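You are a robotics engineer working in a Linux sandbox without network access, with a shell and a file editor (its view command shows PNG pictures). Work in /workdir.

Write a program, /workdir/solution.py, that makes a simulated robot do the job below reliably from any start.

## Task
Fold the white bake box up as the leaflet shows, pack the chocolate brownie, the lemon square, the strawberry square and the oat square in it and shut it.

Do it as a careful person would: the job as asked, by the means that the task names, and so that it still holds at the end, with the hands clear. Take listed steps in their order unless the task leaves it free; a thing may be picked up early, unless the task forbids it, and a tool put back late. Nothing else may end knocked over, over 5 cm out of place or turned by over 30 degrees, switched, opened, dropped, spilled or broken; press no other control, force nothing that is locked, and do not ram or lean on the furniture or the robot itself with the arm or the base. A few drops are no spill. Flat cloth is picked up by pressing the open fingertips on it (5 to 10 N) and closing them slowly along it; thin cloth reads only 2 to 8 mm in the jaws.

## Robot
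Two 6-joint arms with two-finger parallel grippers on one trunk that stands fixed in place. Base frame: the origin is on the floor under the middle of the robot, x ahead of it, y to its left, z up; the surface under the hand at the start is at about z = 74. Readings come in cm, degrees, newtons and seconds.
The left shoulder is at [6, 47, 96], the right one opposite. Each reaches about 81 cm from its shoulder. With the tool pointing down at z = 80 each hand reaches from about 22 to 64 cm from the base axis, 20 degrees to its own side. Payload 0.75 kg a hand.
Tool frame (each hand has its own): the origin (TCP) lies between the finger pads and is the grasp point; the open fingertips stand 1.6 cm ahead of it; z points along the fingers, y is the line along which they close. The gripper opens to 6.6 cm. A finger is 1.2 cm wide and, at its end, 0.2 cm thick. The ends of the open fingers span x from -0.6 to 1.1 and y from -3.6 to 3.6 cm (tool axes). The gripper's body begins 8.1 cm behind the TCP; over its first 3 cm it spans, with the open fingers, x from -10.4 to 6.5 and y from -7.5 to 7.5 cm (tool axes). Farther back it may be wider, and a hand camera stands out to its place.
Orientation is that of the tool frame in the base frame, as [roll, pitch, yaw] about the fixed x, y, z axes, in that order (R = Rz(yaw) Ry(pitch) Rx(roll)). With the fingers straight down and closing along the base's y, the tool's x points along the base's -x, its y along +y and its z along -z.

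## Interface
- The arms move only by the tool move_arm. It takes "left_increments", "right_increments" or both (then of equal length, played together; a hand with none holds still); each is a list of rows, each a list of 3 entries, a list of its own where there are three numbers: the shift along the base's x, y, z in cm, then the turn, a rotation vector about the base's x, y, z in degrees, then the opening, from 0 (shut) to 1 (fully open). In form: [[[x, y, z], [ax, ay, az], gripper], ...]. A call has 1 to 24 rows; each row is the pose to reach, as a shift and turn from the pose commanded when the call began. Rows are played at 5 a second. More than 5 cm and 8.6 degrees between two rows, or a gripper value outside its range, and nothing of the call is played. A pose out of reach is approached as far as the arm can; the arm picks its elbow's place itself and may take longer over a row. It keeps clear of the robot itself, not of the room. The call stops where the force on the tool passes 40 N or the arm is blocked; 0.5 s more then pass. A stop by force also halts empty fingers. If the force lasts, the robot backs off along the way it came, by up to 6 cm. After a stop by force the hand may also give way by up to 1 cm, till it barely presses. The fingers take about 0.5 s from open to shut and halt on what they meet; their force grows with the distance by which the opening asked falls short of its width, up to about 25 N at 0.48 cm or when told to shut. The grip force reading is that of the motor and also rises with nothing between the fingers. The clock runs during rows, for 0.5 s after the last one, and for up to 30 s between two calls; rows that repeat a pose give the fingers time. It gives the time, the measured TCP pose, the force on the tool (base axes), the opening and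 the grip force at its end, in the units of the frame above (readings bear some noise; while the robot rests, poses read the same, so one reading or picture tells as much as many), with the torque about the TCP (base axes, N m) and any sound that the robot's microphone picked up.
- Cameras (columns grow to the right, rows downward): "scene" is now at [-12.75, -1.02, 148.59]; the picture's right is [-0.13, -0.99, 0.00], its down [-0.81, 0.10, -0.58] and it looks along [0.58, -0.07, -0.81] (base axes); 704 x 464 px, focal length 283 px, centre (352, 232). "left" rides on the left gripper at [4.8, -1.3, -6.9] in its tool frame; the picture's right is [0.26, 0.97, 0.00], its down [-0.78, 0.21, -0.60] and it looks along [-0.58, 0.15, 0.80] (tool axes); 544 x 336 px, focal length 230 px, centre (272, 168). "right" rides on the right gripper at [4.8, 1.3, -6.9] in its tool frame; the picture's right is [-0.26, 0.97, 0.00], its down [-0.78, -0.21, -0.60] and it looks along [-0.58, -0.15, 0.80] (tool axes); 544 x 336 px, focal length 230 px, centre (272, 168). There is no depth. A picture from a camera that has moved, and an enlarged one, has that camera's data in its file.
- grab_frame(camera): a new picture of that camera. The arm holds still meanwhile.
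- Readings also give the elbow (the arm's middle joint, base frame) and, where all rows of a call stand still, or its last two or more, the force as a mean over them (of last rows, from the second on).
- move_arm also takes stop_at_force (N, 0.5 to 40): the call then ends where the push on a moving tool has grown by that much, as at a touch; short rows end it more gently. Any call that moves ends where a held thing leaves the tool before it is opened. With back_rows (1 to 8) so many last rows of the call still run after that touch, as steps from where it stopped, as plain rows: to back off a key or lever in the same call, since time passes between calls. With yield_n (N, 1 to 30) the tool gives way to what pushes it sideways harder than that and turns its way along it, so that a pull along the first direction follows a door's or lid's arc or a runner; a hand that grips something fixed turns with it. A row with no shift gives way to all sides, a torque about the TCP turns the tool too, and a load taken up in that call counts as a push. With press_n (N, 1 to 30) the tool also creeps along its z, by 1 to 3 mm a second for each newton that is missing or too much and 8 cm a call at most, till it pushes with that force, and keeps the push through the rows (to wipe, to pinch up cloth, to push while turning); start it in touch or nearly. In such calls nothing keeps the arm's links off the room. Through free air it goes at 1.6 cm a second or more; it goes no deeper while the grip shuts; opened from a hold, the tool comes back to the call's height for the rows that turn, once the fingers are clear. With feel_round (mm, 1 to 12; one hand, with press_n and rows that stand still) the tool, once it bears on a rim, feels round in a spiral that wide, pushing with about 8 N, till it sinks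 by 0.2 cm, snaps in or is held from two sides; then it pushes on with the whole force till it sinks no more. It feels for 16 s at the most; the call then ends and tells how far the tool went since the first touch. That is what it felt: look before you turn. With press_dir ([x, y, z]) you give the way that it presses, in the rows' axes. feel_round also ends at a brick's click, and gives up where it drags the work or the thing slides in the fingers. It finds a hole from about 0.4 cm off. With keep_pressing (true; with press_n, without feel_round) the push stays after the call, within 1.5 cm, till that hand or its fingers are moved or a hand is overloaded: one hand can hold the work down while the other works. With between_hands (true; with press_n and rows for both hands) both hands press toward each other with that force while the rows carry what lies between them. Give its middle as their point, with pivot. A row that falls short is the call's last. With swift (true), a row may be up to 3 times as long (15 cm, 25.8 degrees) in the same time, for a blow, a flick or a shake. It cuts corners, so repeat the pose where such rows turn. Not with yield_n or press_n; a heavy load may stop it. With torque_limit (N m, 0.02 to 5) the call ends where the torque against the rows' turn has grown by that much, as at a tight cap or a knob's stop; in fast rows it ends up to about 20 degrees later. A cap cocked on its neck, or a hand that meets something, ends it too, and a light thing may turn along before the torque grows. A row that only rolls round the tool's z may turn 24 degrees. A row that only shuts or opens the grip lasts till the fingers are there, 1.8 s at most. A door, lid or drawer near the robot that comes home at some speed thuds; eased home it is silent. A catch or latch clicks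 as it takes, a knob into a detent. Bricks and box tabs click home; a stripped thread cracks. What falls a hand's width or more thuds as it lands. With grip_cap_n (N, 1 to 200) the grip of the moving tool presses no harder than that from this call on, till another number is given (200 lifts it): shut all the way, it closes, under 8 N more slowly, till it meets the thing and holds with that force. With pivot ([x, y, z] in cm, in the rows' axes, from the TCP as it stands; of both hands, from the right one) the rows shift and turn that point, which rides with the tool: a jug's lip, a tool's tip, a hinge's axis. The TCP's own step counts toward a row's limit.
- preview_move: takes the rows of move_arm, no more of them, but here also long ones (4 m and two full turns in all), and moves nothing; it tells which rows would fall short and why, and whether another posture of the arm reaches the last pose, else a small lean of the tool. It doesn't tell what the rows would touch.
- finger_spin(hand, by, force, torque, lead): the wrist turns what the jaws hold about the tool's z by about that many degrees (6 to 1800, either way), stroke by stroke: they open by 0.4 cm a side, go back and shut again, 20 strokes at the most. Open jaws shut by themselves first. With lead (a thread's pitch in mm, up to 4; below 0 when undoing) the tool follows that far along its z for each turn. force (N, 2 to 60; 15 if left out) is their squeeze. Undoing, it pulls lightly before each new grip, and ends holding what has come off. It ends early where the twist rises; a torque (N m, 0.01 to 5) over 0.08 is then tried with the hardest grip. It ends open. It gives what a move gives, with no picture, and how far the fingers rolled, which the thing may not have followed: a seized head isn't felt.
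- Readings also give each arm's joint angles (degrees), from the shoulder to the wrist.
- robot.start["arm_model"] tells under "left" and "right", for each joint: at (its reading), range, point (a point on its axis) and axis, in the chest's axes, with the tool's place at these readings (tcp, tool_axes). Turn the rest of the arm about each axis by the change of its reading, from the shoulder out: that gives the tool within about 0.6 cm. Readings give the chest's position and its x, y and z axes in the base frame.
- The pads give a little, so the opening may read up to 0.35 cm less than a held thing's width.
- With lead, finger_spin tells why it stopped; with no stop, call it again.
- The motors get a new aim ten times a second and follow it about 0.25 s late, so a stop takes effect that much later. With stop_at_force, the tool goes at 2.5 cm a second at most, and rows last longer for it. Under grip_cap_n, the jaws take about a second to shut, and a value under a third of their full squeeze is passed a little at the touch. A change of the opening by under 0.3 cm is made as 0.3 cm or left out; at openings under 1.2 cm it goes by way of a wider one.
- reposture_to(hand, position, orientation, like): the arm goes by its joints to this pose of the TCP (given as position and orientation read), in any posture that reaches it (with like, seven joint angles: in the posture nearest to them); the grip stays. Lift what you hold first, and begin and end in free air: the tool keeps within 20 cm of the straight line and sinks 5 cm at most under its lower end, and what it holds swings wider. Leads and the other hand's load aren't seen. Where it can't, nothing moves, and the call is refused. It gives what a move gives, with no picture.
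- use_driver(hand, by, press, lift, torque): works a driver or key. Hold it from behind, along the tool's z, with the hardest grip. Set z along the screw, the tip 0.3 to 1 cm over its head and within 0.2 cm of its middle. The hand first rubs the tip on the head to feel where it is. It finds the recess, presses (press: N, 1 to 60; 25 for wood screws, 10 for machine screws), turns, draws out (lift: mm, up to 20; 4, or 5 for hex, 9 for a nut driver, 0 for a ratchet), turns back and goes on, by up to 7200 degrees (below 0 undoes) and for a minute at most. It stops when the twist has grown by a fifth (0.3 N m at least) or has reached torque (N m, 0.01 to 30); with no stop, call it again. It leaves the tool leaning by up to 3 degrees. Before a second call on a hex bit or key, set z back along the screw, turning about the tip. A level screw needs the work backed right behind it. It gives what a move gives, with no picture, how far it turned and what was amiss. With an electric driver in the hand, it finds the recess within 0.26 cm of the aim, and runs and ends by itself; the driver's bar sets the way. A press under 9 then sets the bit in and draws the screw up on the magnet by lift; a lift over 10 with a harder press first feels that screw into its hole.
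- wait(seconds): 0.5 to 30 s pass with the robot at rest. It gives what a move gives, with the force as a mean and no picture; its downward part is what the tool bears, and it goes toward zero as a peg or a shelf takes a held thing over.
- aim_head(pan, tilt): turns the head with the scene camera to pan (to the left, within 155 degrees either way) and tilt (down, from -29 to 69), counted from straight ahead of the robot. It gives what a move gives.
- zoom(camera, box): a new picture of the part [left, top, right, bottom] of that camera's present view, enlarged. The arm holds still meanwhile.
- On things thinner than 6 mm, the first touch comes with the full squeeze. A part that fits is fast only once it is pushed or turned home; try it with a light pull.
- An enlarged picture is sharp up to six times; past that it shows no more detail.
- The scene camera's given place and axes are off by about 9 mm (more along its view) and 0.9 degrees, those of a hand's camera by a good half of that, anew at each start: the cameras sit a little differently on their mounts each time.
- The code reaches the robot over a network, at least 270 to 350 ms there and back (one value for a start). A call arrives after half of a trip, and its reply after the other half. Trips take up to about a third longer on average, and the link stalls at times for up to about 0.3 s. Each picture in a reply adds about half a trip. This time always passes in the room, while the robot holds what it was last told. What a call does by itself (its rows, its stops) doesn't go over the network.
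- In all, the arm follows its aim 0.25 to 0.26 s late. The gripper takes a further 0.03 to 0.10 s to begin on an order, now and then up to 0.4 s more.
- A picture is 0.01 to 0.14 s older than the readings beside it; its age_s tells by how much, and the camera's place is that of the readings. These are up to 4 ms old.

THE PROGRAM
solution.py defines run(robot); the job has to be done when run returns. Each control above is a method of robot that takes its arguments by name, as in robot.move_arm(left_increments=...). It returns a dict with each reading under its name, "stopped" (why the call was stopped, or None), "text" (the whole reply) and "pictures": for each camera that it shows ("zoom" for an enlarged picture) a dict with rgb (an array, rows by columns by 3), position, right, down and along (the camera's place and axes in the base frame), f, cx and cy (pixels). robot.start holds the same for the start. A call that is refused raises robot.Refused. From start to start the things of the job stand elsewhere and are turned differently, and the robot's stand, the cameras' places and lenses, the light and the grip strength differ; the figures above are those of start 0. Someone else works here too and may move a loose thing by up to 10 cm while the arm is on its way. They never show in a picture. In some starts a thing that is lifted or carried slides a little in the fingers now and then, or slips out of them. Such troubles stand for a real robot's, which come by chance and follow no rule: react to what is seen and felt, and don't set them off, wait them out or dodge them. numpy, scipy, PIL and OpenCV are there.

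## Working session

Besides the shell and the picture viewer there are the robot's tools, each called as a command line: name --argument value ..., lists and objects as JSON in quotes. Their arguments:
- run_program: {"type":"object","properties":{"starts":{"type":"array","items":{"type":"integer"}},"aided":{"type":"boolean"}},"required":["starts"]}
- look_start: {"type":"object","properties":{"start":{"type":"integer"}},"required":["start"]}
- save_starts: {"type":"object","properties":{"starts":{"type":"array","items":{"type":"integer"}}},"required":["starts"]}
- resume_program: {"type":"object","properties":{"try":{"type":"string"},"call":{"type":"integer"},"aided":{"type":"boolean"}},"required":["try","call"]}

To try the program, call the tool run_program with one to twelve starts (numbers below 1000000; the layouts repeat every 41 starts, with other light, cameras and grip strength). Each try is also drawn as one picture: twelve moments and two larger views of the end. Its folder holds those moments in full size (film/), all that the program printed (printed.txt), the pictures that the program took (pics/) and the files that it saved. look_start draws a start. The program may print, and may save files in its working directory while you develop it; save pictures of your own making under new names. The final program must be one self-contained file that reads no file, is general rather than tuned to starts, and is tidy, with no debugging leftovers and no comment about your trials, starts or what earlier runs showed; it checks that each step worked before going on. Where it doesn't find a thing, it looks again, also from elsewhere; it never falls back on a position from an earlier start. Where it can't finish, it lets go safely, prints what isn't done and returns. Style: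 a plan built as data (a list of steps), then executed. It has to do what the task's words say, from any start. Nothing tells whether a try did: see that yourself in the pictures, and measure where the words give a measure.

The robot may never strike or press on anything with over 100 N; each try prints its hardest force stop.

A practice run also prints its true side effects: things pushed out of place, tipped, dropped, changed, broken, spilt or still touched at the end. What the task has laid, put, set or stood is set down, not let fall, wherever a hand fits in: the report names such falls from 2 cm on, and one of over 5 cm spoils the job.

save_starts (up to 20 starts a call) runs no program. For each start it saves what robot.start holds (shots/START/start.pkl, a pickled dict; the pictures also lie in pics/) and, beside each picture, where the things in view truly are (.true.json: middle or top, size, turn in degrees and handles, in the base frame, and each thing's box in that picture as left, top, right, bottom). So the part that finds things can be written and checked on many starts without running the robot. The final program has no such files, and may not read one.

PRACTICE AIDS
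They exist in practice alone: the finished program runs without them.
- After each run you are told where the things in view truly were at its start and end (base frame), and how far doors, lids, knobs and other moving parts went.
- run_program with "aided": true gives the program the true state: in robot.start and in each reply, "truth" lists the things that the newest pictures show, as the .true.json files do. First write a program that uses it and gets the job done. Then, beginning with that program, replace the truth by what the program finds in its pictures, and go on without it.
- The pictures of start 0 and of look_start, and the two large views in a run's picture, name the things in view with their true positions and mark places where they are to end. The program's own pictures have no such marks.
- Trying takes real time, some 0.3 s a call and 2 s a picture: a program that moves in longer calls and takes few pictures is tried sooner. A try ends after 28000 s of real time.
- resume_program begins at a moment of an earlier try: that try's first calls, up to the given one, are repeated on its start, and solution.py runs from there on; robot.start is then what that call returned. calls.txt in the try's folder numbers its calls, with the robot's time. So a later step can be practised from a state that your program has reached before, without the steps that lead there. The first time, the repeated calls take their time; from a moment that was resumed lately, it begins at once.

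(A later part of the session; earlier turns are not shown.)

```bash
cd /workdir; cat src/c_sight.py src/d_rig.py
```

```text
# --------------------------------------------------------------------------
# Seeing the box
# --------------------------------------------------------------------------

FINGER_HULL = [(1.7, (-0.6, 0.9), (-0.1, 0.3)), (-3.8, (-1.9, 2.2), (-0.2, 2.3)), (-6.0, (-2.5, 2.6), (-1.0, 3.6))]


def sample(image, uv):
    if not uv.size:
        return np.zeros(uv.shape[:-1] + image.shape[2:], image.dtype)
    rows = np.float32(uv).reshape(len(uv), -1, 2)
    values = cv2.remap(image, rows[..., 0], rows[..., 1], cv2.INTER_LINEAR, borderMode=cv2.BORDER_REPLICATE)
    return values.reshape(uv.shape[:-1] + image.shape[2:])


def whiteness(rgb):
    """The colour of a picture's whitest parts, and a map that is 1 on such card and 0 on wood and on cut edges."""
    soft = cv2.GaussianBlur(np.float32(rgb), (0, 0), 0.8)
    level = soft.min(2)
    white = np.median(soft[level >= np.percentile(level, 92)], 0) + 1
    return white, np.float32(2 * soft[..., 2] / white[2] - soft[..., 0] / white[0])


class Shot:
    """A picture, with its camera and with the arms as they stood."""

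    def __init__(self, picture, hand, arms):
        self.hand, self.rgb = hand, picture["rgb"]
        self.f, self.centre = picture["f"], np.array([picture["cx"], picture["cy"]]) - 0.5
        self.R = Rotation.from_matrix(np.transpose([picture["right"], picture["down"], picture["along"]])).as_matrix()
        self.p = np.array(picture["position"], float)
        self.arms = {name: (arm.q_read, arm.width) for name, arm in arms.items()}
        self.white, self.card = whiteness(self.rgb)
        self.blocked = np.zeros(self.card.shape, np.uint8)
        if hand:
            tcp, R = forward(hand, arms[hand].q_read)
            self.R, self.p = R.T @ self.R, (self.p - tcp) @ R

    def pixels(self, seen):
        """Where points that are given in the camera's frame lie in the picture."""
        return seen[..., :2] / np.maximum(seen[..., 2:], 0.5) * self.f + self.centre

    def rays(self, every):
        """The directions of a grid of pixels in the camera's frame."""
        v, u = np.mgrid[:self.card.shape[0]:every, :self.card.shape[1]:every] + (every - 1) / 2
        return unit(np.dstack([u - self.centre[0], v - self.centre[1], np.full(u.shape, self.f)]))

    def clear(self, uv):
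        inside = (uv > 2).all(-1) & (uv < np.array(self.card.shape[::-1]) - 3).all(-1)
        return inside & (sample(self.blocked, uv) == 0)


class Sight:
    """One estimate, with its uncertainty, of the arms' and cameras' errors and of the box's place and folds.

    Each arm has six joint offsets and a turn and shift of its camera; the scene camera has a turn and shift.
    """
    PART = {"left": slice(0, 12), "right": slice(12, 24), "scene": slice(24, 30), "place": slice(30, 33),
            "folds": slice(33, 33 + len(PANELS))}

    def __init__(self):
        self.reset()

    def reset(self):
        arm = np.r_[np.radians([1, 1, 1, 3, 2, 3]), [0.006] * 3, [0.4] * 3]
        spread = np.r_[arm, arm, [0.012] * 3, [0.8] * 3, 2, 2, 3, [0.01] * len(PANELS)]
        self.x, self.P = np.zeros(len(spread)), np.diag(spread ** 2)

    def offsets(self, hand):
        return self.x[self.PART[hand]][:6]

    @property
    def place(self):
        return self.x[self.PART["place"]].copy()

    @property
    def folds(self):
        return self.x[self.PART["folds"]].copy()

    def fold(self, name):
        return self.folds[NUMBER[name]]

    @property
    def doubtful(self):
        """Which folds are known only roughly."""
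        return np.diag(self.P)[self.PART["folds"]] > 3.0 ** 2

    def forget(self, index, value, spread):
        self.x[index] = value
        self.P[index], self.P[:, index] = 0, 0
        self.P[index, index] = np.square(spread)

    def expect_place(self, place, spread):
        self.forget(np.r_[self.PART["place"]], place, [spread, spread, 2.5 * spread])

    def expect_fold(self, name, angle, spread):
        self.forget(self.PART["folds"].start + NUMBER[name], angle, spread)

    def doubt(self, names, spread):
        for name in names:
            self.expect_fold(name, self.fold(name), spread)

    def loosen(self, place, folds):
        """Allow for at least this much change of the place and of every crease that is bent."""
        spread, least = np.sqrt(np.diag(self.P)), folds * (abs(self.folds) > 4)
        self.expect_place(self.place, max(place, spread[self.PART["place"]][0]))
        self.forget(np.r_[self.PART["folds"]], self.folds, np.maximum(least, spread[self.PART["folds"]]))

    def keep_errors(self):
        """Take the arms' and cameras' errors as known from now on."""
        index = np.arange(self.PART["place"].start)
        self.forget(index, self.x[index], np.full(len(index), 1e-5))

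    @staticmethod
    def shake(shot):
        """How far a camera's turn and place stray from one shot to the next."""
        return np.array([0.002] * 3 + [0.04] * 3) * (1 if shot.hand else 0.05)

    def camera(self, shot, x=None):
        """The true axes and place of a shot's camera in the base frame."""
        x = self.x if x is None else x
        error = x[self.PART[shot.hand or "scene"]]
        if not shot.hand:
            return shot.R @ rotation(error[:3]), shot.p + shot.R @ error[3:]
        tcp, R = forward(shot.hand, shot.arms[shot.hand][0] + error[:6])
        return R @ rotation(error[6:9]) @ shot.R, tcp + R @ (shot.p + error[9:])

    def eye(self, shot, x):
        """The same in the box's frame."""
        (R, p), place = self.camera(shot, x), x[self.PART["place"]]
        box = about_z(np.radians(place[2]))
        return box.T @ R, (p - [*place[:2], TABLE]) @ box

    def eye_slopes(self, shot, x):
        """How the camera's turn, its shift and the folds follow each entry of the estimate."""
        R, p = self.eye(shot, x)
        slopes = np.zeros((6 + len(PANELS), len(x)))
        slopes[6:, self.PART["folds"]] = np.eye(len(PANELS))
        for k in np.r_[self.PART[shot.hand or "scene"], self.PART["place"]]:
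            moved, shifted = self.eye(shot, x + 1e-4 * np.eye(len(x))[k])
            slopes[:6, k] = np.r_[(R.T @ moved)[[2, 0, 1], [1, 2, 0]], shifted - p] / 1e-4
        return slopes

    def block_arms(self, shot):
        """Mark the parts of the picture that the robot covers."""
        R, p = self.camera(shot)
        rays = shot.rays(1) @ R.T
        shot.blocked[:] = (p[0] + rays[..., 0] * (PLATFORM_TOP - p[2]) / rays[..., 2] < PLATFORM_FRONT + 0.5) \
            & (rays[..., 2] < 0) & (p[0] < PLATFORM_FRONT)
        for hand, (q, width) in shot.arms.items():
            q = q + self.offsets(hand)
            if hand == shot.hand:
                tcp, axes = forward(hand, q)
                for s in (-1, 1):
                    rings = [[(x, s * (y + width / 2), z) for x in xs for y in ys] for z, xs, ys in FINGER_HULL]
                    for a, b in zip(rings, rings[1:]):
                        seen = (np.linspace(a, b, 6).reshape(-1, 3) @ axes.T + tcp - p) @ R
                        cv2.fillConvexPoly(shot.blocked, cv2.convexHull(np.int32(shot.pixels(seen))), 1)
                continue
            balls = arm_spheres(hand, q, width)
            seen = (balls[:, :3] - p) @ R
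            tangent = np.sqrt(np.maximum((seen ** 2).sum(1) - (balls[:, 3] + 0.7) ** 2, 0))
            shot.blocked |= cv2.resize(np.uint8((shot.rays(4) @ seen.T > tangent).any(2)), shot.card.shape[::-1])
        shot.blocked = cv2.dilate(shot.blocked, np.ones((11, 11), np.uint8))

    @staticmethod
    def edges(p, frames):
        """The edge points on the faces that are turned toward an eye, and the panels' axes there."""
        turns, shifts = frames[0][EDGE_PANEL], frames[1][EDGE_PANEL]
        face = np.sign(((p - shifts) * turns[:, :, 2]).sum(1))
        return np.einsum("nij,nj->ni", turns, EDGE_POINT + np.outer(face, UP * CARD / 2)) + shifts, turns

    def outline(self, shot, R, p, folds):
        """The edge points, their pixels, the outward normals there, and which of them should show as edges."""
        frames = panel_frames(folds)
        points, turns = self.edges(p, frames)
        out, rays = np.einsum("nij,nj->ni", turns, EDGE_OUT), unit(points - p)
        seen, along = (points - p) @ R, np.cross(out, turns[:, :, 2])
        uv, across = shot.pixels(seen), unit(np.cross(along, rays))
        across *= np.sign((across * out).sum(1))[:, None]
        normal = unit((shot.pixels(seen + 0.05 * along @ R) - uv)[:, ::-1] * [1, -1])
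        normal *= np.sign((normal * (shot.pixels(seen + 0.05 * across @ R) - uv)).sum(1))[:, None]
        on_ground = ~hidden_by_panels(points + 0.14 * across + 40 * rays, -1, p, frames)
        shows_cut = EDGE_CUT & ((out * rays).sum(1) < -0.3)
        hidden = hidden_by_panels(points, EDGE_PANEL, p, frames) | (seen[:, 2] < 2)
        return points, uv, normal, (on_ground | shows_cut) & ~hidden

    def rough_fit(self, shot, x):
        """The likeliest of many guesses at where the camera stands to the box."""
        R, p = self.eye(shot, x)
        points, _, normal, shown = self.outline(shot, R, p, x[self.PART["folds"]])
        shown &= ~(CARRIES @ self.doubtful)[EDGE_PANEL]
        points, normal, slopes = points[shown], normal[shown], self.eye_slopes(shot, x)[:6]
        spread = slopes @ self.P @ slopes.T + np.diag(self.shake(shot) ** 2)
        root, random = np.linalg.cholesky(spread), np.random.default_rng(0)
        pixels_per_cm, best = shot.f / np.linalg.norm(p), np.zeros(6)
        for scale, blur in ((1.2, 0.5), (0.4, 0.3), (0.15, 0.12)):
            soft = cv2.GaussianBlur(np.clip(shot.card, 0.1, 0.6), (0, 0), max(1.5, blur * pixels_per_cm))
            slope = np.dstack([cv2.Sobel(soft, -1, 1, 0), cv2.Sobel(soft, -1, 0, 1)])
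            draws = np.vstack([best, best + scale * random.standard_normal((700, 6))])
            moves = draws @ root.T
            uv = shot.pixels((points - p - moves[:, None, 3:]) @ (R @ rotation(moves[:, :3])))
            score = (np.maximum(-(sample(slope, uv) * normal).sum(-1), 0) * shot.clear(uv)).sum(1)
            best = draws[np.argmax(score * (1 - 0.004 * (draws ** 2).sum(1)))]
        return x + self.P @ slopes.T @ np.linalg.solve(spread, root @ best)

    def evidence(self, shot, x):
        """For each edge point that should show, how plainly the card ends there (0 to 1); else not a number."""
        points, uv, normal, shown = self.outline(shot, *self.eye(shot, x), x[self.PART["folds"]])
        steps = np.linspace(-1, 1, 9) * max(3.0, 0.3 * shot.f / np.linalg.norm(self.eye(shot, x)[1]))
        profile = np.maximum(sample(shot.card, uv[:, None] + steps[:, None] * normal[:, None]), 0)
        drop = ((profile[:, :5] - profile[:, 4:]) / (profile[:, :5] + 0.15)) * [0.7, 0.9, 1, 0.9, 0.7]
        return np.where(shown & shot.clear(uv), np.clip(2.5 * drop.max(1) - 0.25, 0, 1), np.nan)

    def scan_folds(self, shot, x):
        """Try each doubtful fold through its range, from the floor outward."""
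        unknown, x = self.doubtful, x.copy()
        for k in np.flatnonzero(unknown):
            unknown[k], index = False, self.PART["folds"].start + k
            counted = ~(CARRIES @ unknown)[EDGE_PANEL]
            draws = np.linspace(-2.5, 2.5, 51)
            angles, scores = self.x[index] + draws * np.sqrt(self.P[index, index]), -draws ** 2 / 2
            for i, x[index] in enumerate(angles):
                scores[i] += np.nansum(self.evidence(shot, x)[counted] - 0.4)
            x[index] = angles[np.argmax(scores)]
        return x

    def match(self, shot, x, reach):
        """Pair edge points with the steps from light to dark that lie within reach (pixels) of them."""
        _, uv, normal, shown = self.outline(shot, *self.eye(shot, x), x[self.PART["folds"]])
        which = np.flatnonzero(shown & shot.clear(uv))
        uv, normal, steps = uv[which], normal[which], np.arange(-reach - 1, reach + 1.1, 0.5)
        profile = sample(shot.card, uv[:, None] + steps[:, None] * normal[:, None])
        drop, steps = profile[:, :-4] - profile[:, 4:], steps[2:-2]
        k = np.clip(np.argmax(drop * np.exp(-0.5 * (steps / reach) ** 2), 1), 1, len(steps) - 2)
        a, b, c = (drop[np.arange(len(k)), k + i] for i in (-1, 0, 1))
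        offset = steps[k] + 0.5 * np.clip((a - c) / (2 * (a - 2 * b + c) - 1e-9), -1, 1)
        return which, uv + offset[:, None] * normal, normal, np.clip(b / 0.15, 0, 1) ** 2

    def equations(self, shot, x, matched, reach):
        """The normal equations of one shot's matches."""
        which, targets, normal, strength = matched
        (R, p), folds = self.eye(shot, x), x[self.PART["folds"]]
        turns, shifts = panel_frames(folds)
        points = self.edges(p, (turns, shifts))[0][which]
        seen = (points - p) @ R
        miss = ((shot.pixels(seen) - targets) * normal).sum(1)
        pull = shot.f / seen[:, 2:] * np.c_[normal, -(normal * seen[:, :2]).sum(1) / seen[:, 2]]
        axes = np.einsum("kij,kj->ki", turns, [panel.axis for panel in PANELS.values()])
        creases = np.einsum("kij,kj->ki", turns, [panel.crease for panel in PANELS.values()]) + shifts
        swing = np.radians(np.cross(axes, points[:, None] - creases)) * CARRIES[EDGE_PANEL[which], :, None]
        J = np.c_[np.cross(pull, seen), -pull @ R.T, np.einsum("ni,nki->nk", pull @ R.T, swing)]
        noise = np.hypot(0.8, 0.04 * np.linalg.norm(pull, axis=1))
        weight = strength / (1 + (miss / (noise * reach / 4)) ** 2) ** 2
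        A, b = J.T @ (J * (weight / noise ** 2)[:, None]), J.T @ (weight * miss / noise ** 2)
        loss = A[:, :6] @ np.linalg.inv(A[:6, :6] + np.diag(self.shake(shot) ** -2))
        slopes = self.eye_slopes(shot, x)
        return slopes.T @ (A - loss @ A[:6]) @ slopes, slopes.T @ (b - loss @ b[:6])

    def refine(self, shots, x):
        """The estimate that best fits the shots and what is known, and its uncertainty."""
        known = np.linalg.inv(self.P)
        for reach in (8, 6, 4, 4) if shots[-1].hand else (5, 4, 3):
            matches = [self.match(shot, x, reach) for shot in shots]
            for _ in range(2):
                parts = [self.equations(shot, x, m, reach) for shot, m in zip(shots, matches)]
                total = known + sum(part[0] for part in parts)
                x = x - np.linalg.solve(total, known @ (x - self.x) + sum(part[1] for part in parts))
        return x, np.linalg.inv(total)

    def agreement(self, shot, x):
        """The share of the edges that are where an estimate has them."""
        evidence = self.evidence(shot, x)
        return np.nansum(evidence) / max(np.isfinite(evidence).sum(), 40)

    def fit(self, shot):
        return self.refine([shot], self.scan_folds(shot, self.rough_fit(shot, self.x)))

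    def amiss(self, shot, x):
        """The panels whose edges are not where an estimate has them."""
        evidence = self.evidence(shot, x)
        own = {name: evidence[(EDGE_PANEL == k) & np.isfinite(evidence)] for name, k in NUMBER.items() if k}
        return [name for name, values in own.items() if len(values) > 12 and values.mean() < 0.4]

    def see(self, shot):
        """Take a shot in, if the box is found in it. Panels that do not fit are sought over a wider range."""
        x, P = self.fit(shot)
        amiss = self.amiss(shot, x) if not shot.hand and self.agreement(shot, x) < 0.87 else []
        parents = sorted({PANELS[name].parent for name in amiss} - {"floor"})
        for names in filter(None, [amiss, *([parent] for parent in parents)]):
            wider = deepcopy(self)
            wider.doubt(names, 10)
            second = wider.fit(shot)
            if self.agreement(shot, second[0]) > max(0.8, self.agreement(shot, x) + 0.07):
                x, P = second
        found = self.agreement(shot, x) > (0.55 if shot.hand else 0.6)
        if found:
            self.x, self.P = x, (P + P.T) / 2
        return found

    def top_view(self, shot, height, x_range=(10, 90), y_range=(-70, 90)):
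        """A level plane, two pixels to the cm and rows along the base's x: its places and their pixels in a shot."""
        R, p = self.camera(shot)
        x, y = np.meshgrid(np.arange(*x_range, 0.5), np.arange(*y_range, 0.5), indexing="ij")
        places = np.dstack([x, y, np.full(x.shape, height)])
        return places, shot.pixels((places - p) @ R)

    def search(self, shot):
        """Find the box anywhere on the table by its light shape on dark ground."""
        places, uv = self.top_view(shot, TABLE)
        grey, clear = np.float32(sample(shot.rgb, uv).min(2)), shot.clear(uv)
        light = np.clip(3.5 * grey / np.percentile(grey[clear], 97) - 1.75, -0.5, 0.5) * clear
        ray, corners = np.array([*self.place[:2], TABLE]) - self.camera(shot)[1], box_corners(self.folds)

        def shape(yaw):
            turned = [part @ about_z(np.radians(yaw)).T for part in corners]
            return [part[:, :2] - part[:, 2:] * ray[:2] / ray[2] for part in turned]

        self.expect_place(best_match(light, places, shape, range(-90, 91, 2)), 1.0)


def best_match(likeness, places, shape, yaws):
    """Where and how turned a shape (polygons for a yaw) best covers the likely part of a top view, and no more."""
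    best = (-np.inf, None)
    for yaw in yaws:
        mask = np.zeros((161, 161), np.uint8)
        for corners in shape(yaw):
            cv2.fillPoly(mask, [np.int32(np.round(corners[:, ::-1] * 2 + 80))], 1)
        rim = cv2.dilate(mask, np.ones((9, 9), np.uint8)) - mask
        score = cv2.filter2D(np.float32(likeness), -1, np.float32(mask / mask.sum() - rim / rim.sum()),
                             borderType=cv2.BORDER_CONSTANT)
        at = np.unravel_index(np.argmax(score), score.shape)
        best = max(best, (score[at], (*places[at][:2], yaw)))
    return np.array(best[1])

# --------------------------------------------------------------------------
# Moving the arms
# --------------------------------------------------------------------------

STIFFNESS = np.array([155, 286, 450, 68, 76, 40])        # of the joints, N m per radian
FRICTION = np.array([0.13, 0.45, 0.42, 0.15, 0.2, 0.12])  # how far they lag, degrees


@dataclass
class Pose:
    """Where a fingertip (side -1 or 1) or the point between the two (0) is to be."""
    tip: np.ndarray
    R: np.ndarray
    gap: float = FULL_GAP   # the opening that is asked for
    side: int = 0
    width: float = None     # the opening to expect, where the fingers meet something
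    push: np.ndarray = field(default_factory=lambda: np.zeros(3))

    @property
    def opening(self):
        return self.gap if self.width is None else self.width

    @property
    def tcp(self):
        return self.tip - self.R @ fingertip(self.side, self.opening)

    def but(self, **changes):
        return replace(self, **changes)

    def shifted(self, by):
        return replace(self, tip=self.tip + by)

    def above(self, level):
        return self.shifted(UP * max(0.0, level - self.tip[2]))

    def backed(self, by):
        return self.shifted(-by * self.R[:, 2])

    def toward(self, goal, share):
        """The pose that share of the way to the goal; the goal's fingertip goes straight."""
        def blend(a, b):
            return a + (b - a) * share

        start = self.tcp + self.R @ fingertip(goal.side, self.opening)
        gap = blend(self.gap, goal.gap) if self.gap and goal.gap else goal.gap
        return Pose(blend(start, goal.tip), rotation(rotation_vector(goal.R @ self.R.T) * share) @ self.R, gap,
                    goal.side, blend(self.opening, goal.opening), blend(self.push, goal.push))


class Arm:
    """One arm's readings and commands. Commands lead the wanted pose by what the joints lag and sag."""

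    def __init__(self, hand, sight, reply):
        self.hand, self.sight = hand, sight
        self.direction, self.extra, self.trim = np.zeros(6), np.zeros(6), np.zeros((2, 6))
        self.read(reply)
        self.anchor(FULL_GAP)

    def read(self, reply):
        R = Rotation.from_euler("xyz", reply[f"{self.hand}_orientation"], degrees=True).as_matrix()
        joints = np.radians(np.delete(reply[f"{self.hand}_joint angles"], 2))
        self.q_read = inverse(self.hand, np.array(reply[f"{self.hand}_position"]), R, joints)
        self.width, self.grip = reply[f"{self.hand}_width"], reply[f"{self.hand}_gripper_force"]
        self.force = np.array(reply[f"{self.hand}_ft_force"])

    @property
    def q(self):
        return self.q_read + self.sight.offsets(self.hand)

    def now(self, side=0):
        tcp, R = forward(self.hand, self.q)
        return Pose(tcp + R @ fingertip(side, self.width), R, self.width, side)

    def anchor(self, gap):
        """Start anew from where the arm stands, when its last command is not known."""
        self.wanted, self.q_wanted, self.adrift = self.now().but(gap=gap, width=self.width), self.q, True
        self.command = forward(self.hand, self.q_read)

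    def command_for(self, pose):
        """The TCP pose to command next in order to come to a pose."""
        q = inverse(self.hand, pose.tcp, pose.R, self.q_wanted)
        reversal = 0.005 if pose.push.any() else 0.0005
        direction = np.clip(self.direction + (q - self.q_wanted) / reversal, -1, 1)
        self.direction, self.extra = direction, self.extra * (direction * self.direction > 0)
        self.wanted, self.q_wanted = pose, q
        weight, (_, _, axes, points) = gravity_torques(self.hand, q), chain(self.hand, q)
        load = np.cross(axes, (pose.tip - points) / 100) @ pose.push
        lag = np.radians(FRICTION + [0, 0.09 * abs(weight - load)[1], 0, 0, 0, 0]) + self.trim[0]
        lag *= np.interp(np.linalg.norm(pose.push), [0, 12], [1, 0.35])
        lead = lag * self.direction + self.trim[1] + self.extra + (load - weight) / STIFFNESS
        lead[1] += np.radians(0.075 * (weight[1] - 5.6))
        return forward(self.hand, q - self.sight.offsets(self.hand) + lead)

    def learn(self, q_before):
        """After a move through free air, correct the lead by a part of what was missed."""
        moved = abs(self.q - q_before) > np.radians(1.0)
        self.trim += 0.15 * moved * np.clip(self.q_wanted - self.q, -0.01, 0.01) * [self.direction, np.ones(6)]

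    def make_up(self):
        """Let the next command make up for what the joints have missed."""
        missed = self.q_wanted - self.q
        self.extra = (self.extra + missed) * (missed * self.direction > 0)
        self.q_wanted = self.q


class Rig:
    """The robot's controls, in true coordinates."""

    def __init__(self, robot):
        self.robot, self.sight, self.reply = robot, Sight(), robot.start
        self.arms = {hand: Arm(hand, self.sight, robot.start) for hand in SIDE}
        self.clicks = 0

    def call(self, control, **arguments):
        try:
            reply = getattr(self.robot, control)(**arguments)
        except self.robot.Refused as refusal:
            raise Trouble(f"{control} was refused: {refusal}")
        self.clicks += sum(line.count("click") for line in reply["text"].splitlines() if "heard" in line)
        return reply

    def act(self, control, **arguments):
        self.reply = self.call(control, **arguments)
        for arm in self.arms.values():
            arm.read(self.reply)
        return self.reply

    def developed(self, picture, hand):
        shot = Shot(picture, hand, self.arms)
        self.sight.block_arms(shot)
        return shot

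    def shot(self, hand=None):
        camera = hand or "scene"
        return self.developed(self.call("grab_frame", camera=camera)["pictures"][camera], hand)

    def close_up(self, wide, points):
        """An enlarged part of a wide shot's view that shows these points."""
        R, p = self.sight.camera(wide)
        uv, size = wide.pixels((points - p) @ R), np.array(wide.card.shape[::-1])
        half = size * min(0.5, max(((uv.max(0) - uv.min(0)) / 2 + 8) / size))
        middle = np.clip((uv.max(0) + uv.min(0)) / 2, half, size - half)
        reply = self.call("zoom", camera=wide.hand or "scene", box=[*(middle - half), *(middle + half)])
        return self.developed(reply["pictures"]["zoom"], wide.hand)

    def command_anew(self, arm, p, R):
        arm.adrift = True
        self.act("reposture_to", hand=arm.hand, position=list(p), like=self.reply[f"{arm.hand}_joint angles"],
                 orientation=list(Rotation.from_matrix(R).as_euler("xyz", degrees=True)))
        arm.command, arm.adrift = (p, R), False

    def settle(self, hand):
        """Make an arm's commanded pose known again. It has to be in free air."""
        arm = self.arms[hand]
        if arm.adrift:
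            arm.anchor(arm.wanted.gap)
            self.command_anew(arm, *arm.command)

    def move(self, paths, step=2.5, spin=6.0, jaw=3.0, hold=1, free=False, **options):
        """Take one or both hands through lists of poses.

        A row shifts by at most step, turns by at most spin and changes the opening by at most jaw.
        """
        arms = [self.arms[hand] for hand in paths]
        before, rows = [arm.q for arm in arms], [[(*arm.command, None) for arm in arms]]
        for goals in zip(*paths.values()):
            starts = [arm.wanted for arm in arms]
            count = max(max(np.linalg.norm(a.tcp - b.tcp) / step, angle_between(a.R, b.R) / spin,
                            abs(a.opening - b.opening) / jaw, np.linalg.norm(a.push - b.push) / 8, 0.1)
                        for a, b in zip(starts, goals))
            for share in np.linspace(0, 1, int(np.ceil(count)) + 1)[1:]:
                poses = [a.toward(b, share) for a, b in zip(starts, goals)]
                rows += self.split(rows[-1], [(*arm.command_for(pose), pose.gap) for arm, pose in zip(arms, poses)])
            for arm, goal in zip(arms, goals):
                arm.wanted = goal
        rows = rows[1:] + rows[-1:] * hold
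        while rows:
            rows = self.play(arms, rows[:24], options) + rows[24:]
        if free:
            for arm, q in zip(arms, before):
                arm.learn(q)

    @staticmethod
    def split(last, row):
        """Rows that lead on to the given one within the limits of a row."""
        count = int(np.ceil(max(max(np.linalg.norm(b[0] - a[0]) / 4.9, angle_between(a[1], b[1]) / 8.4, 0.1)
                                for a, b in zip(last, row))))
        return [[(a[0] + (b[0] - a[0]) * u, rotation(rotation_vector(b[1] @ a[1].T) * u) @ a[1], b[2])
                 for a, b in zip(last, row)] for u in np.linspace(0, 1, count + 1)[1:]]

    def play(self, arms, rows, options):
        """Play rows. Where the call ends only because the fingers lost touch of a thing, give back the rest."""
        increments = {}
        for arm, own in zip(arms, zip(*rows)):
            p0, R0 = arm.command
            increments[f"{arm.hand}_increments"] = [
                [list(p - p0), list(np.degrees(rotation_vector(R @ R0.T))), float(np.clip(gap / FULL_GAP, 0, 1))]
                for p, R, gap in own]
            arm.command = own[-1][:2]
        reply = self.act("move_arm", **increments, **options)
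        let_loose = re.search(r"row (\d+)[^\n]*held thing left", reply["text"])
        if let_loose:
            rest = rows[min(int(let_loose[1]), len(rows)) - 1:]
            for arm, (p, R, _) in zip(arms, rest[0]):
                arm.command = p, R
            for arm in self.arms.values():
                if not arm.adrift or arm in arms:
                    self.command_anew(arm, *arm.command)
            return rest
        if reply["stopped"] or "as far as" in reply["text"]:
            gaps = {arm: gap for arm, (_, _, gap) in zip(arms, rows[-1])}
            for arm in self.arms.values():
                arm.anchor(gaps.get(arm, arm.wanted.gap))
            raise Trouble(f"a move ended early ({reply['stopped'] or 'out of reach'})")
        return []
```

```bash
cd /workdir; cat src/e_work.py
```

```text
# --------------------------------------------------------------------------
# The bench
# --------------------------------------------------------------------------

LEAFLET_FOOT, LEAFLET_SIDE = 52.0, 2.0       # the leaflet stands no nearer and no farther right
HEAD_TILT = 52
REST = {hand: Pose(np.array([24.0, 58.0 * s, 101.0]), pointing_down(heading(90 + 32 * s))) for hand, s in SIDE.items()}
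LOOKOUT = {hand: Pose(np.array([36.0, 16.0 * s, 102.0]), pointing_down(heading(90))) for hand, s in SIDE.items()}


def other(hand):
    return "left" if hand == "right" else "right"


def posture(hand, pose):
    """The joint values for a pose, with the hand not flipped over."""
    q = inverse(hand, pose.tcp, pose.R)
    if q[4] < 0:
        q[3:] = (np.array([q[3] + np.pi, -q[4], q[5] + np.pi]) + np.pi) % (2 * np.pi) - np.pi
    return q


def slack(hand, *poses):
    """How far (degrees) the arm stays from its joints' ends and from a straight wrist or elbow along these poses."""
    q, least = posture(hand, poses[0]), np.inf
    for pose in poses:
        q = inverse(hand, pose.tcp, pose.R, q)
        margin = min(*(q - JOINT_LOW), *(JOINT_HIGH - q), q[2] - 0.4, q[4] - 0.25, 2.5 - abs(q[3]))
        least = min(least, np.degrees(margin) - 5 * np.linalg.norm(forward(hand, q)[0] - pose.tcp))
    return least


def hands_apart(poses):
    """The gap between the two arms in these poses."""
    a, b = (arm_spheres(hand, posture(hand, pose), pose.opening) for hand, pose in poses.items())
    return (np.linalg.norm(a[:, None, :3] - b[:, :3], axis=2) - a[:, None, 3] - b[:, 3]).min()


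def body_balls(hand, pose):
    balls = hand_spheres(hand, pose.opening)
    return np.c_[balls[:, :3] @ pose.R.T + pose.tcp, balls[:, 3]]


def finger_points(pose):
    return np.vstack([finger_edges(s)[::5] + fingertip(s, pose.opening) for s in (-1, 1)]) @ pose.R.T + pose.tcp


class Bench:
    """The robot, and what is known of the things on the table."""

    def __init__(self, robot):
        self.rig = Rig(robot)
        self.sight, self.arms = self.rig.sight, self.rig.arms
        self.overview = None        # the scene camera's wide shot
        self.white = {}             # the card's colour in each camera
        self.near_edge, self.far_edge = PLATFORM_FRONT, LEAFLET_FOOT
        self.slate, self.cakes = None, {}
        self.holding = None         # how the right hand holds the box down

    # ---- the box's frame

    def axes(self):
        return about_z(np.radians(self.sight.place[2]))

    def at(self, x, y, z=0.0):
        return np.array([*self.sight.place[:2], TABLE]) + self.axes() @ [x, y, z]

    def way(self, x, y):
        return self.axes() @ [x, y, 0.0]

    def within(self, point):
        """A point in the box's frame."""
        return (point - self.at(0, 0)) @ self.axes()

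    def folds_but(self, folds):
        return [folds.get(name, angle) for name, angle in zip(PANELS, self.sight.folds)]

    def on(self, name, point, folds={}):
        """A point of a panel (given on the flat blank) and the panel's axes, as it stands or with other folds."""
        R, t = (part[NUMBER[name]] for part in panel_frames(self.folds_but(folds)))
        return self.at(*(R @ point + t)), self.axes() @ R

    def corners(self):
        return np.vstack(box_corners(self.sight.folds)) @ self.axes().T + self.at(0, 0)

    @contextmanager
    def supposing(self, place, folds={}):
        """Reckon for a while as if the box stood elsewhere or were folded otherwise."""
        actual = self.sight.x.copy()
        self.sight.x[self.sight.PART["place"].start:] = [*place, *self.folds_but(folds)]
        try:
            yield
        finally:
            self.sight.x = actual

    # ---- room for the hands

    def clearance(self, hand, pose, but=(), fingers=False):
        """How far the gripper's body, or the whole gripper, stays from the box, leaving some panels aside."""
        balls = body_balls(hand, pose)
        if fingers:
            balls = np.vstack([balls, np.insert(finger_points(pose), 3, 0, axis=1)])
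        middles, gaps = self.within(balls[:, :3]), []
        for (name, panel), R, t in zip(PANELS.items(), *panel_frames(self.sight.folds)):
            if not set(lineage(name)) & set(but):
                local = (middles - t) @ R
                gaps.append(np.hypot(np.maximum(panel.beyond(local), 0), local[:, 2]) - balls[:, 3])
        return np.min(gaps) - CARD / 2

    def room(self, hand, pose):
        """How far the gripper's body stays from the robot's platform and the leaflet's stand."""
        (x, y, z), radii = body_balls(hand, pose)[:, :3].T, body_balls(hand, pose)[:, 3]
        platform = np.maximum(x - PLATFORM_FRONT, z - PLATFORM_TOP) - 2
        leaflet = np.maximum(LEAFLET_SIDE - y, 0.85 * (self.far_edge - x) + 0.5 * (z - TABLE))
        return (np.minimum(platform, leaflet) - radii).min()

    def headroom(self, hand, pose):
        """How far the gripper's body stays from the table, the slate and the cakes."""
        middles, radii = np.split(body_balls(hand, pose), [3], axis=1)
        over_slate = np.maximum(outside(middles, self.slate, SLATE_HALF), middles[:, 2] - TABLE - SLATE_HEIGHT)
        gaps = [middles[:, 2] - TABLE, over_slate, *(cake.gap_to(middles) for cake in self.cakes.values())]
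        return (np.min(gaps, 0) - radii[:, 0]).min()

    def ease(self, hand, *poses):
        """How well an arm takes these poses: below zero it does not, at one it does so with ease."""
        return min(1, slack(hand, *poses) / 8, *(0.5 + self.room(hand, pose) / 5 for pose in poses),
                   *(self.headroom(hand, pose) - 0.3 for pose in poses))

    def clear_of_slate(self, place, *parts):
        """A place for the box, moved to the left until these rectangles of its frame miss the slate."""
        place, slate = np.array(place, float), placed(rectangle(-SLATE_HALF, SLATE_HALF), self.slate)
        while any(overlap(placed(rectangle(*part), place), slate) for part in parts):
            place[1] += 0.25
        return place

    # ---- moving

    def move(self, hand, *poses, **options):
        self.rig.move({hand: poses}, **options)

    def home_in(self, hand, within=0.2):
        """Bring a hand that bears little or no load closer to where it was sent."""
        arm = self.arms[hand]
        for _ in range(3):
            if np.linalg.norm(arm.now().tcp - arm.wanted.tcp) > within:
                arm.make_up()
                self.move(hand, arm.wanted)

    def by_joints(self, hand, start, goal):
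        """The poses on the way from one to another when all joints turn evenly."""
        a, b = inverse(hand, start.tcp, start.R, self.arms[hand].q_wanted), posture(hand, goal)
        return [Pose(tcp + R @ fingertip(0, 0), R, goal.gap)
                for tcp, R in map(partial(forward, hand), np.linspace(a, b, int(np.degrees(abs(b - a).max()) / 6) + 2))]

    def travel(self, hand, goal, height=None):
        """Go up to a height, over by the joints and down to a pose."""
        arm, level = self.arms[hand], TABLE + (height or max(7, self.corners()[:, 2].max() - TABLE + 3))
        start, over, arm.extra = arm.wanted.but(push=np.zeros(3)).above(level), goal.above(level), np.zeros(6)
        if arm.adrift:
            self.move(hand, start)
            self.rig.settle(hand)
        path = [pose.above(min(start.tip[2], over.tip[2])) for pose in self.by_joints(hand, start, over)]
        for pose in path[:int(0.3 * (len(path) - 1)) + 1]:
            pose.gap = start.gap
        slowing = [goal.shifted(UP * left) for left in (4.5, 2.2, 0.8) if goal.tip[2] + left < over.tip[2]]
        self.move(hand, *path, *slowing, goal, step=4.5, spin=8.0, hold=2, free=True)
        if np.linalg.norm(arm.now().tcp - goal.tcp) > 1.3:
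            arm.adrift = True
            self.rig.settle(hand)
            self.move(hand, goal, hold=2)

    def approach(self, hand, goal, height=None):
        self.travel(hand, goal, height)
        self.confirm()

    def park(self, hand, height=None):
        if np.linalg.norm(self.arms[hand].wanted.tip - REST[hand].tip) > 1:
            self.travel(hand, REST[hand], height)

    def withdraw(self, hand):
        """Take a hand off whatever it touches."""
        arm = self.arms[hand]
        self.holding = self.holding if hand == "left" else None
        if np.linalg.norm(arm.wanted.tip - REST[hand].tip) > 1:
            pose = arm.wanted.but(push=np.zeros(3), width=None)
            if arm.width > 0.2:
                pose.gap = min(FULL_GAP, arm.width + 1)
            self.move(hand, pose.backed(0.6), pose.backed(5).shifted(UP * 2), step=2)

    def back_off(self):
        """Get both hands clear, as far as that can be done."""
        for act in (self.withdraw, self.park, self.park):
            for hand in SIDE:
                with suppress(Trouble):
                    act(hand)

    def bear_down(self, hand, pose, force):
        """Press on, from a pose in touch, until the arm's reading shows a force."""
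        push = force + 4
        for _ in range(4):
            self.move(hand, pose.but(push=-push * UP), step=1.2, hold=2)
            lack = force - self.arms[hand].force[2]
            if lack < 2.5:
                break
            push += min(lack, 9)

    def hold_down(self, hand, pose, force):
        self.approach(hand, pose.shifted(UP * 4))
        self.move(hand, pose.shifted(UP * 0.6), hold=2)
        self.home_in(hand, 0.3)
        self.bear_down(hand, pose, force)

    def hold_with(self, hold):
        """Let the right hand hold the box in a way, or not at all. After a stop it has to take hold anew."""
        if self.holding and (hold is not self.holding or self.arms["right"].adrift):
            self.withdraw("right")
            self.park("right")
        if hold and not self.holding:
            hold(self)
            self.holding = hold

    # ---- looking

    def expect_folding(self, name, goal, neighbours):
        """A crease is about to be bent toward an angle. It may stay as it is, and its neighbours may give."""
        start, end = self.sight.fold(name), springs_back_to(goal)
        self.sight.doubt(neighbours, 4)
        self.sight.expect_fold(name, (start + max(start, end)) / 2, max(5, (end - start) / 3.5))

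    def box_shot(self):
        return self.rig.close_up(self.overview, self.corners())

    def confirm(self):
        """Make sure that the box still stands where it stood."""
        evidence = self.sight.evidence(self.box_shot(), self.sight.x)
        if np.isfinite(evidence).sum() > 30 and np.nanmean(evidence) < 0.5:
            raise Trouble("the box has been moved")

    def look(self):
        return self.sight.see(self.box_shot())

    def turn_head(self, pan):
        self.rig.act("aim_head", pan=pan, tilt=HEAD_TILT)
        self.overview = self.rig.shot()
        return self.overview

    def wide_shots(self):
        """Shots of the table from one standpoint after another, for as long as they are asked for."""
        self.hold_with(None)
        for hand in SIDE:
            self.park(hand, 24)
        yield self.turn_head(0)
        for hand in SIDE:
            self.travel(hand, LOOKOUT[hand], 26)
            yield self.rig.shot(hand)
            self.park(hand, 26)
        yield self.turn_head(15)

    def search(self):
        """Find the box wherever it stands."""
        for shot in self.wide_shots():
            self.sight.search(shot)
            if self.sight.see(self.rig.close_up(shot, self.corners())):
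                return
        raise Trouble("the box was not found")

    def clear_view(self):
        for hand in ["left"] if self.holding else SIDE:
            self.park(hand)

    def check(self):
        """See how the box stands now."""
        self.clear_view()
        self.sight.loosen(0.8, 1.5)
        if not self.look():
            self.sight.loosen(1.0, 2.9)
            self.search()

    def check_with_cakes(self):
        self.check()
        self.find_cakes()

    def beside(self, cake):
        return [other for other in self.cakes.values() if other is not cake]

    def base_height(self, point):
        """How high the ground is under a cake at a place."""
        if outside(point, self.sight.place, 8) < 0:
            return CARD
        return SLATE_HEIGHT if outside(point, self.slate, SLATE_HALF) < 0 else 0.0

    def cake_near(self, wide, spot, name):
        """A certain cake, if a close-up shows it near a spot."""
        white, middle = self.white[wide.hand], np.array([*spot[:2], TABLE + self.base_height(spot) + CAKE_HEIGHT / 2])
        shot = self.rig.close_up(wide, middle + 3 * CAKE_CORNERS)
        cake = fit_cake(self.sight, shot, white, middle, 3.2)
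        plain = cake.fit > (FAINT_FIT if self.base_height(cake.middle) else PLAIN_FIT)
        if plain and abs(cake.middle - middle).max() < 3.2 and kind_of(top_tint(self.sight, shot, white, cake)) == name:
            return cake

    def find_cakes(self):
        """Find the slate and the cakes: first where they were, then on the slate or in the box, then beside these."""
        thought, self.cakes = {name: [cake.middle] for name, cake in self.cakes.items()}, {}
        for count, wide in enumerate(self.wide_shots()):
            spots = spot_cakes(self.sight, wide, self.white[wide.hand], self.near_edge)
            if not wide.hand:
                loose = [spot for own in spots.values() for spot in own[:1] if outside(spot, self.sight.place, 10) > 0]
                self.slate = find_slate(self.sight, wide, self.white[None], self.near_edge, loose)
            for name in [name for name in TINTS if name not in self.cakes]:
                likely = [spot for spot in spots[name] if self.base_height(spot)]
                stray = [spot for spot in spots[name] if count and not self.base_height(spot)
                         and min(outside(spot, self.slate, SLATE_HALF), outside(spot, self.sight.place, 8)) < 12]
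                for spot in [*thought.get(name, []), *likely[:3], *stray[:4]]:
                    if cake := self.cake_near(wide, spot, name):
                        self.cakes[name] = cake
                        break
            if len(self.cakes) == len(TINTS):
                return
        raise Trouble("not found: " + ", ".join(set(TINTS) - set(self.cakes)))


# --------------------------------------------------------------------------
# Getting to know the table, the arms and the cameras
# --------------------------------------------------------------------------

def viewpoints(bench, hand, count, seed):
    """Varied poses from which a hand's camera sees much of the blank's outline."""
    lens, random, poses = bench.rig.shot(hand), np.random.default_rng(seed), []
    edges = EDGE_POINT[EDGE_CUT] @ bench.axes().T + bench.at(0, 0)
    for _ in range(6000):
        toward, closing = map(heading, random.uniform(0, 360, 2))
        pose = Pose(random.uniform([24, -25, TABLE + 7], [48, 55, TABLE + 17]),
                    leaning(toward, random.uniform(0, 35)) @ pointing_down(closing))
        seen = ((edges - pose.tcp) @ pose.R - lens.p) @ lens.R
        uv = lens.pixels(seen)
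        shown = (uv > 10).all(1) & (uv < [534, 115]).all(1) & (np.linalg.norm(seen, axis=1) < 36)
        if shown.sum() > 90 and slack(hand, pose, pose.above(TABLE + 12)) > 8:
            x, _, _, radius = arm_spheres(hand, posture(hand, pose), FULL_GAP).T
            if (x + radius).max() < 54 and (x - radius)[:21].min() > PLATFORM_FRONT + 2:
                poses.append(pose)
    joints = np.array([posture(hand, pose) for pose in poses]) * [3, 2, 2, 1.5, 1.5, 1]
    chosen = [0]
    while len(chosen) < min(count, len(poses)):
        chosen.append(np.argmax(np.linalg.norm(joints[:, None] - joints[chosen], axis=2).min(1)))
    return [poses[k] for k in sorted(chosen, key=lambda k: joints[k, 5])]


def survey(bench, attempt):
    """Find the flat blank, and learn the arms' and cameras' errors from views of it."""
    sight = bench.sight
    sight.reset()
    bench.search()
    first, views = sight.x.copy(), {}
    for hand in SIDE:
        views[hand] = []
        for pose in viewpoints(bench, hand, 10, attempt):
            bench.travel(hand, pose, 12)
            shot = bench.rig.shot(hand)
            if sight.see(shot):
                views[hand].append(shot)
        bench.park(hand, 12)
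    views[None] = [bench.rig.close_up(bench.turn_head(0), bench.corners())]
    if sight.agreement(views[None][0], first) < 0.7 or min(len(views[hand]) for hand in SIDE) < 6:
        raise Trouble("the blank was moved or hardly seen")
    estimate = sight.x
    sight.reset()
    sight.expect_place(estimate[sight.PART["place"]], 2.0)
    sight.x, sight.P = sight.refine(views[None] + views["left"] + views["right"], estimate)
    sight.keep_errors()
    bench.white = {camera: np.median([shot.white for shot in shots], 0) for camera, shots in views.items()}
    bench.near_edge = find_table_edge(sight, bench.overview, bench.corners()[:, 0].min() - 1)
    bench.far_edge = max(LEAFLET_FOOT, bench.corners()[:, 0].max() - 5)


# --------------------------------------------------------------------------
# Sliding the box
# --------------------------------------------------------------------------

def slide(bench, goal, force=24):
    """Press both fingertips on the flat back wall and take the box to a place (x, y, yaw).

    The box only turns with the fingers while it slides, so a short way is made longer by a detour.
    """
    start, ahead = bench.sight.place, bench.within(bench.corners())[:, 1].min()
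    spare = max(0.0, abs(goal[2] - start[2]) / 1.5 - np.linalg.norm((goal - start)[:2])) / 2
    places = [start, bench.clear_of_slate((start + goal) / 2 + [0, spare, 0], ((-10, ahead - 1), (10, 0))), goal]

    def poses_for(x, lean, side):
        for place in places:
            with bench.supposing(place):
                yield Pose(bench.at(x, 12.1, CARD + 0.6 * sine(lean)),
                           leaning(bench.way(0, 1), lean) @ pointing_down(bench.way(side, 0)))

    ways = [list(poses_for(x, lean, side)) for lean in (0, 15, 28) for x in (0, -2, 2, 4) for side in (-1, 1)]
    poses = max(ways, key=lambda way: bench.ease("left", *way))
    bench.approach("left", poses[0].shifted(UP * 3))
    bench.sight.expect_place(goal, 1.5)
    bench.move("left", poses[0].shifted(UP * 0.3), poses[0].but(push=-force * UP), step=1.2)
    path = []
    for a, b in zip(poses, poses[1:]):
        push = force * (0.45 * unit(b.tip - a.tip) - UP)
        path += [a.but(push=push), b.but(push=push)]
    bench.move("left", *path, poses[-1].but(push=-force * UP), step=1.5, spin=3, hold=2)
    bench.move("left", poses[-1].shifted(UP * 0.5), poses[-1].shifted(UP * 8))


def bring(bench, goal, closely):
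    """Slide the box to a place, unless it stands about there already. There is least room toward the slate."""
    def within(x, y, yaw):
        miss = bench.sight.place - goal
        return (abs(miss) < [x, y, yaw]).all() and miss[1] > -1.2

    for attempt in range(5):
        if within(1.2, 1.2, 4) if attempt == 1 or (closely and not attempt) else within(2.2, 2.6, 6):
            return
        bench.hold_with(None)
        slide(bench, goal)
        bench.check()
    if not within(2.2, 2.6, 8):
        raise Trouble("the box does not slide to its place")
```

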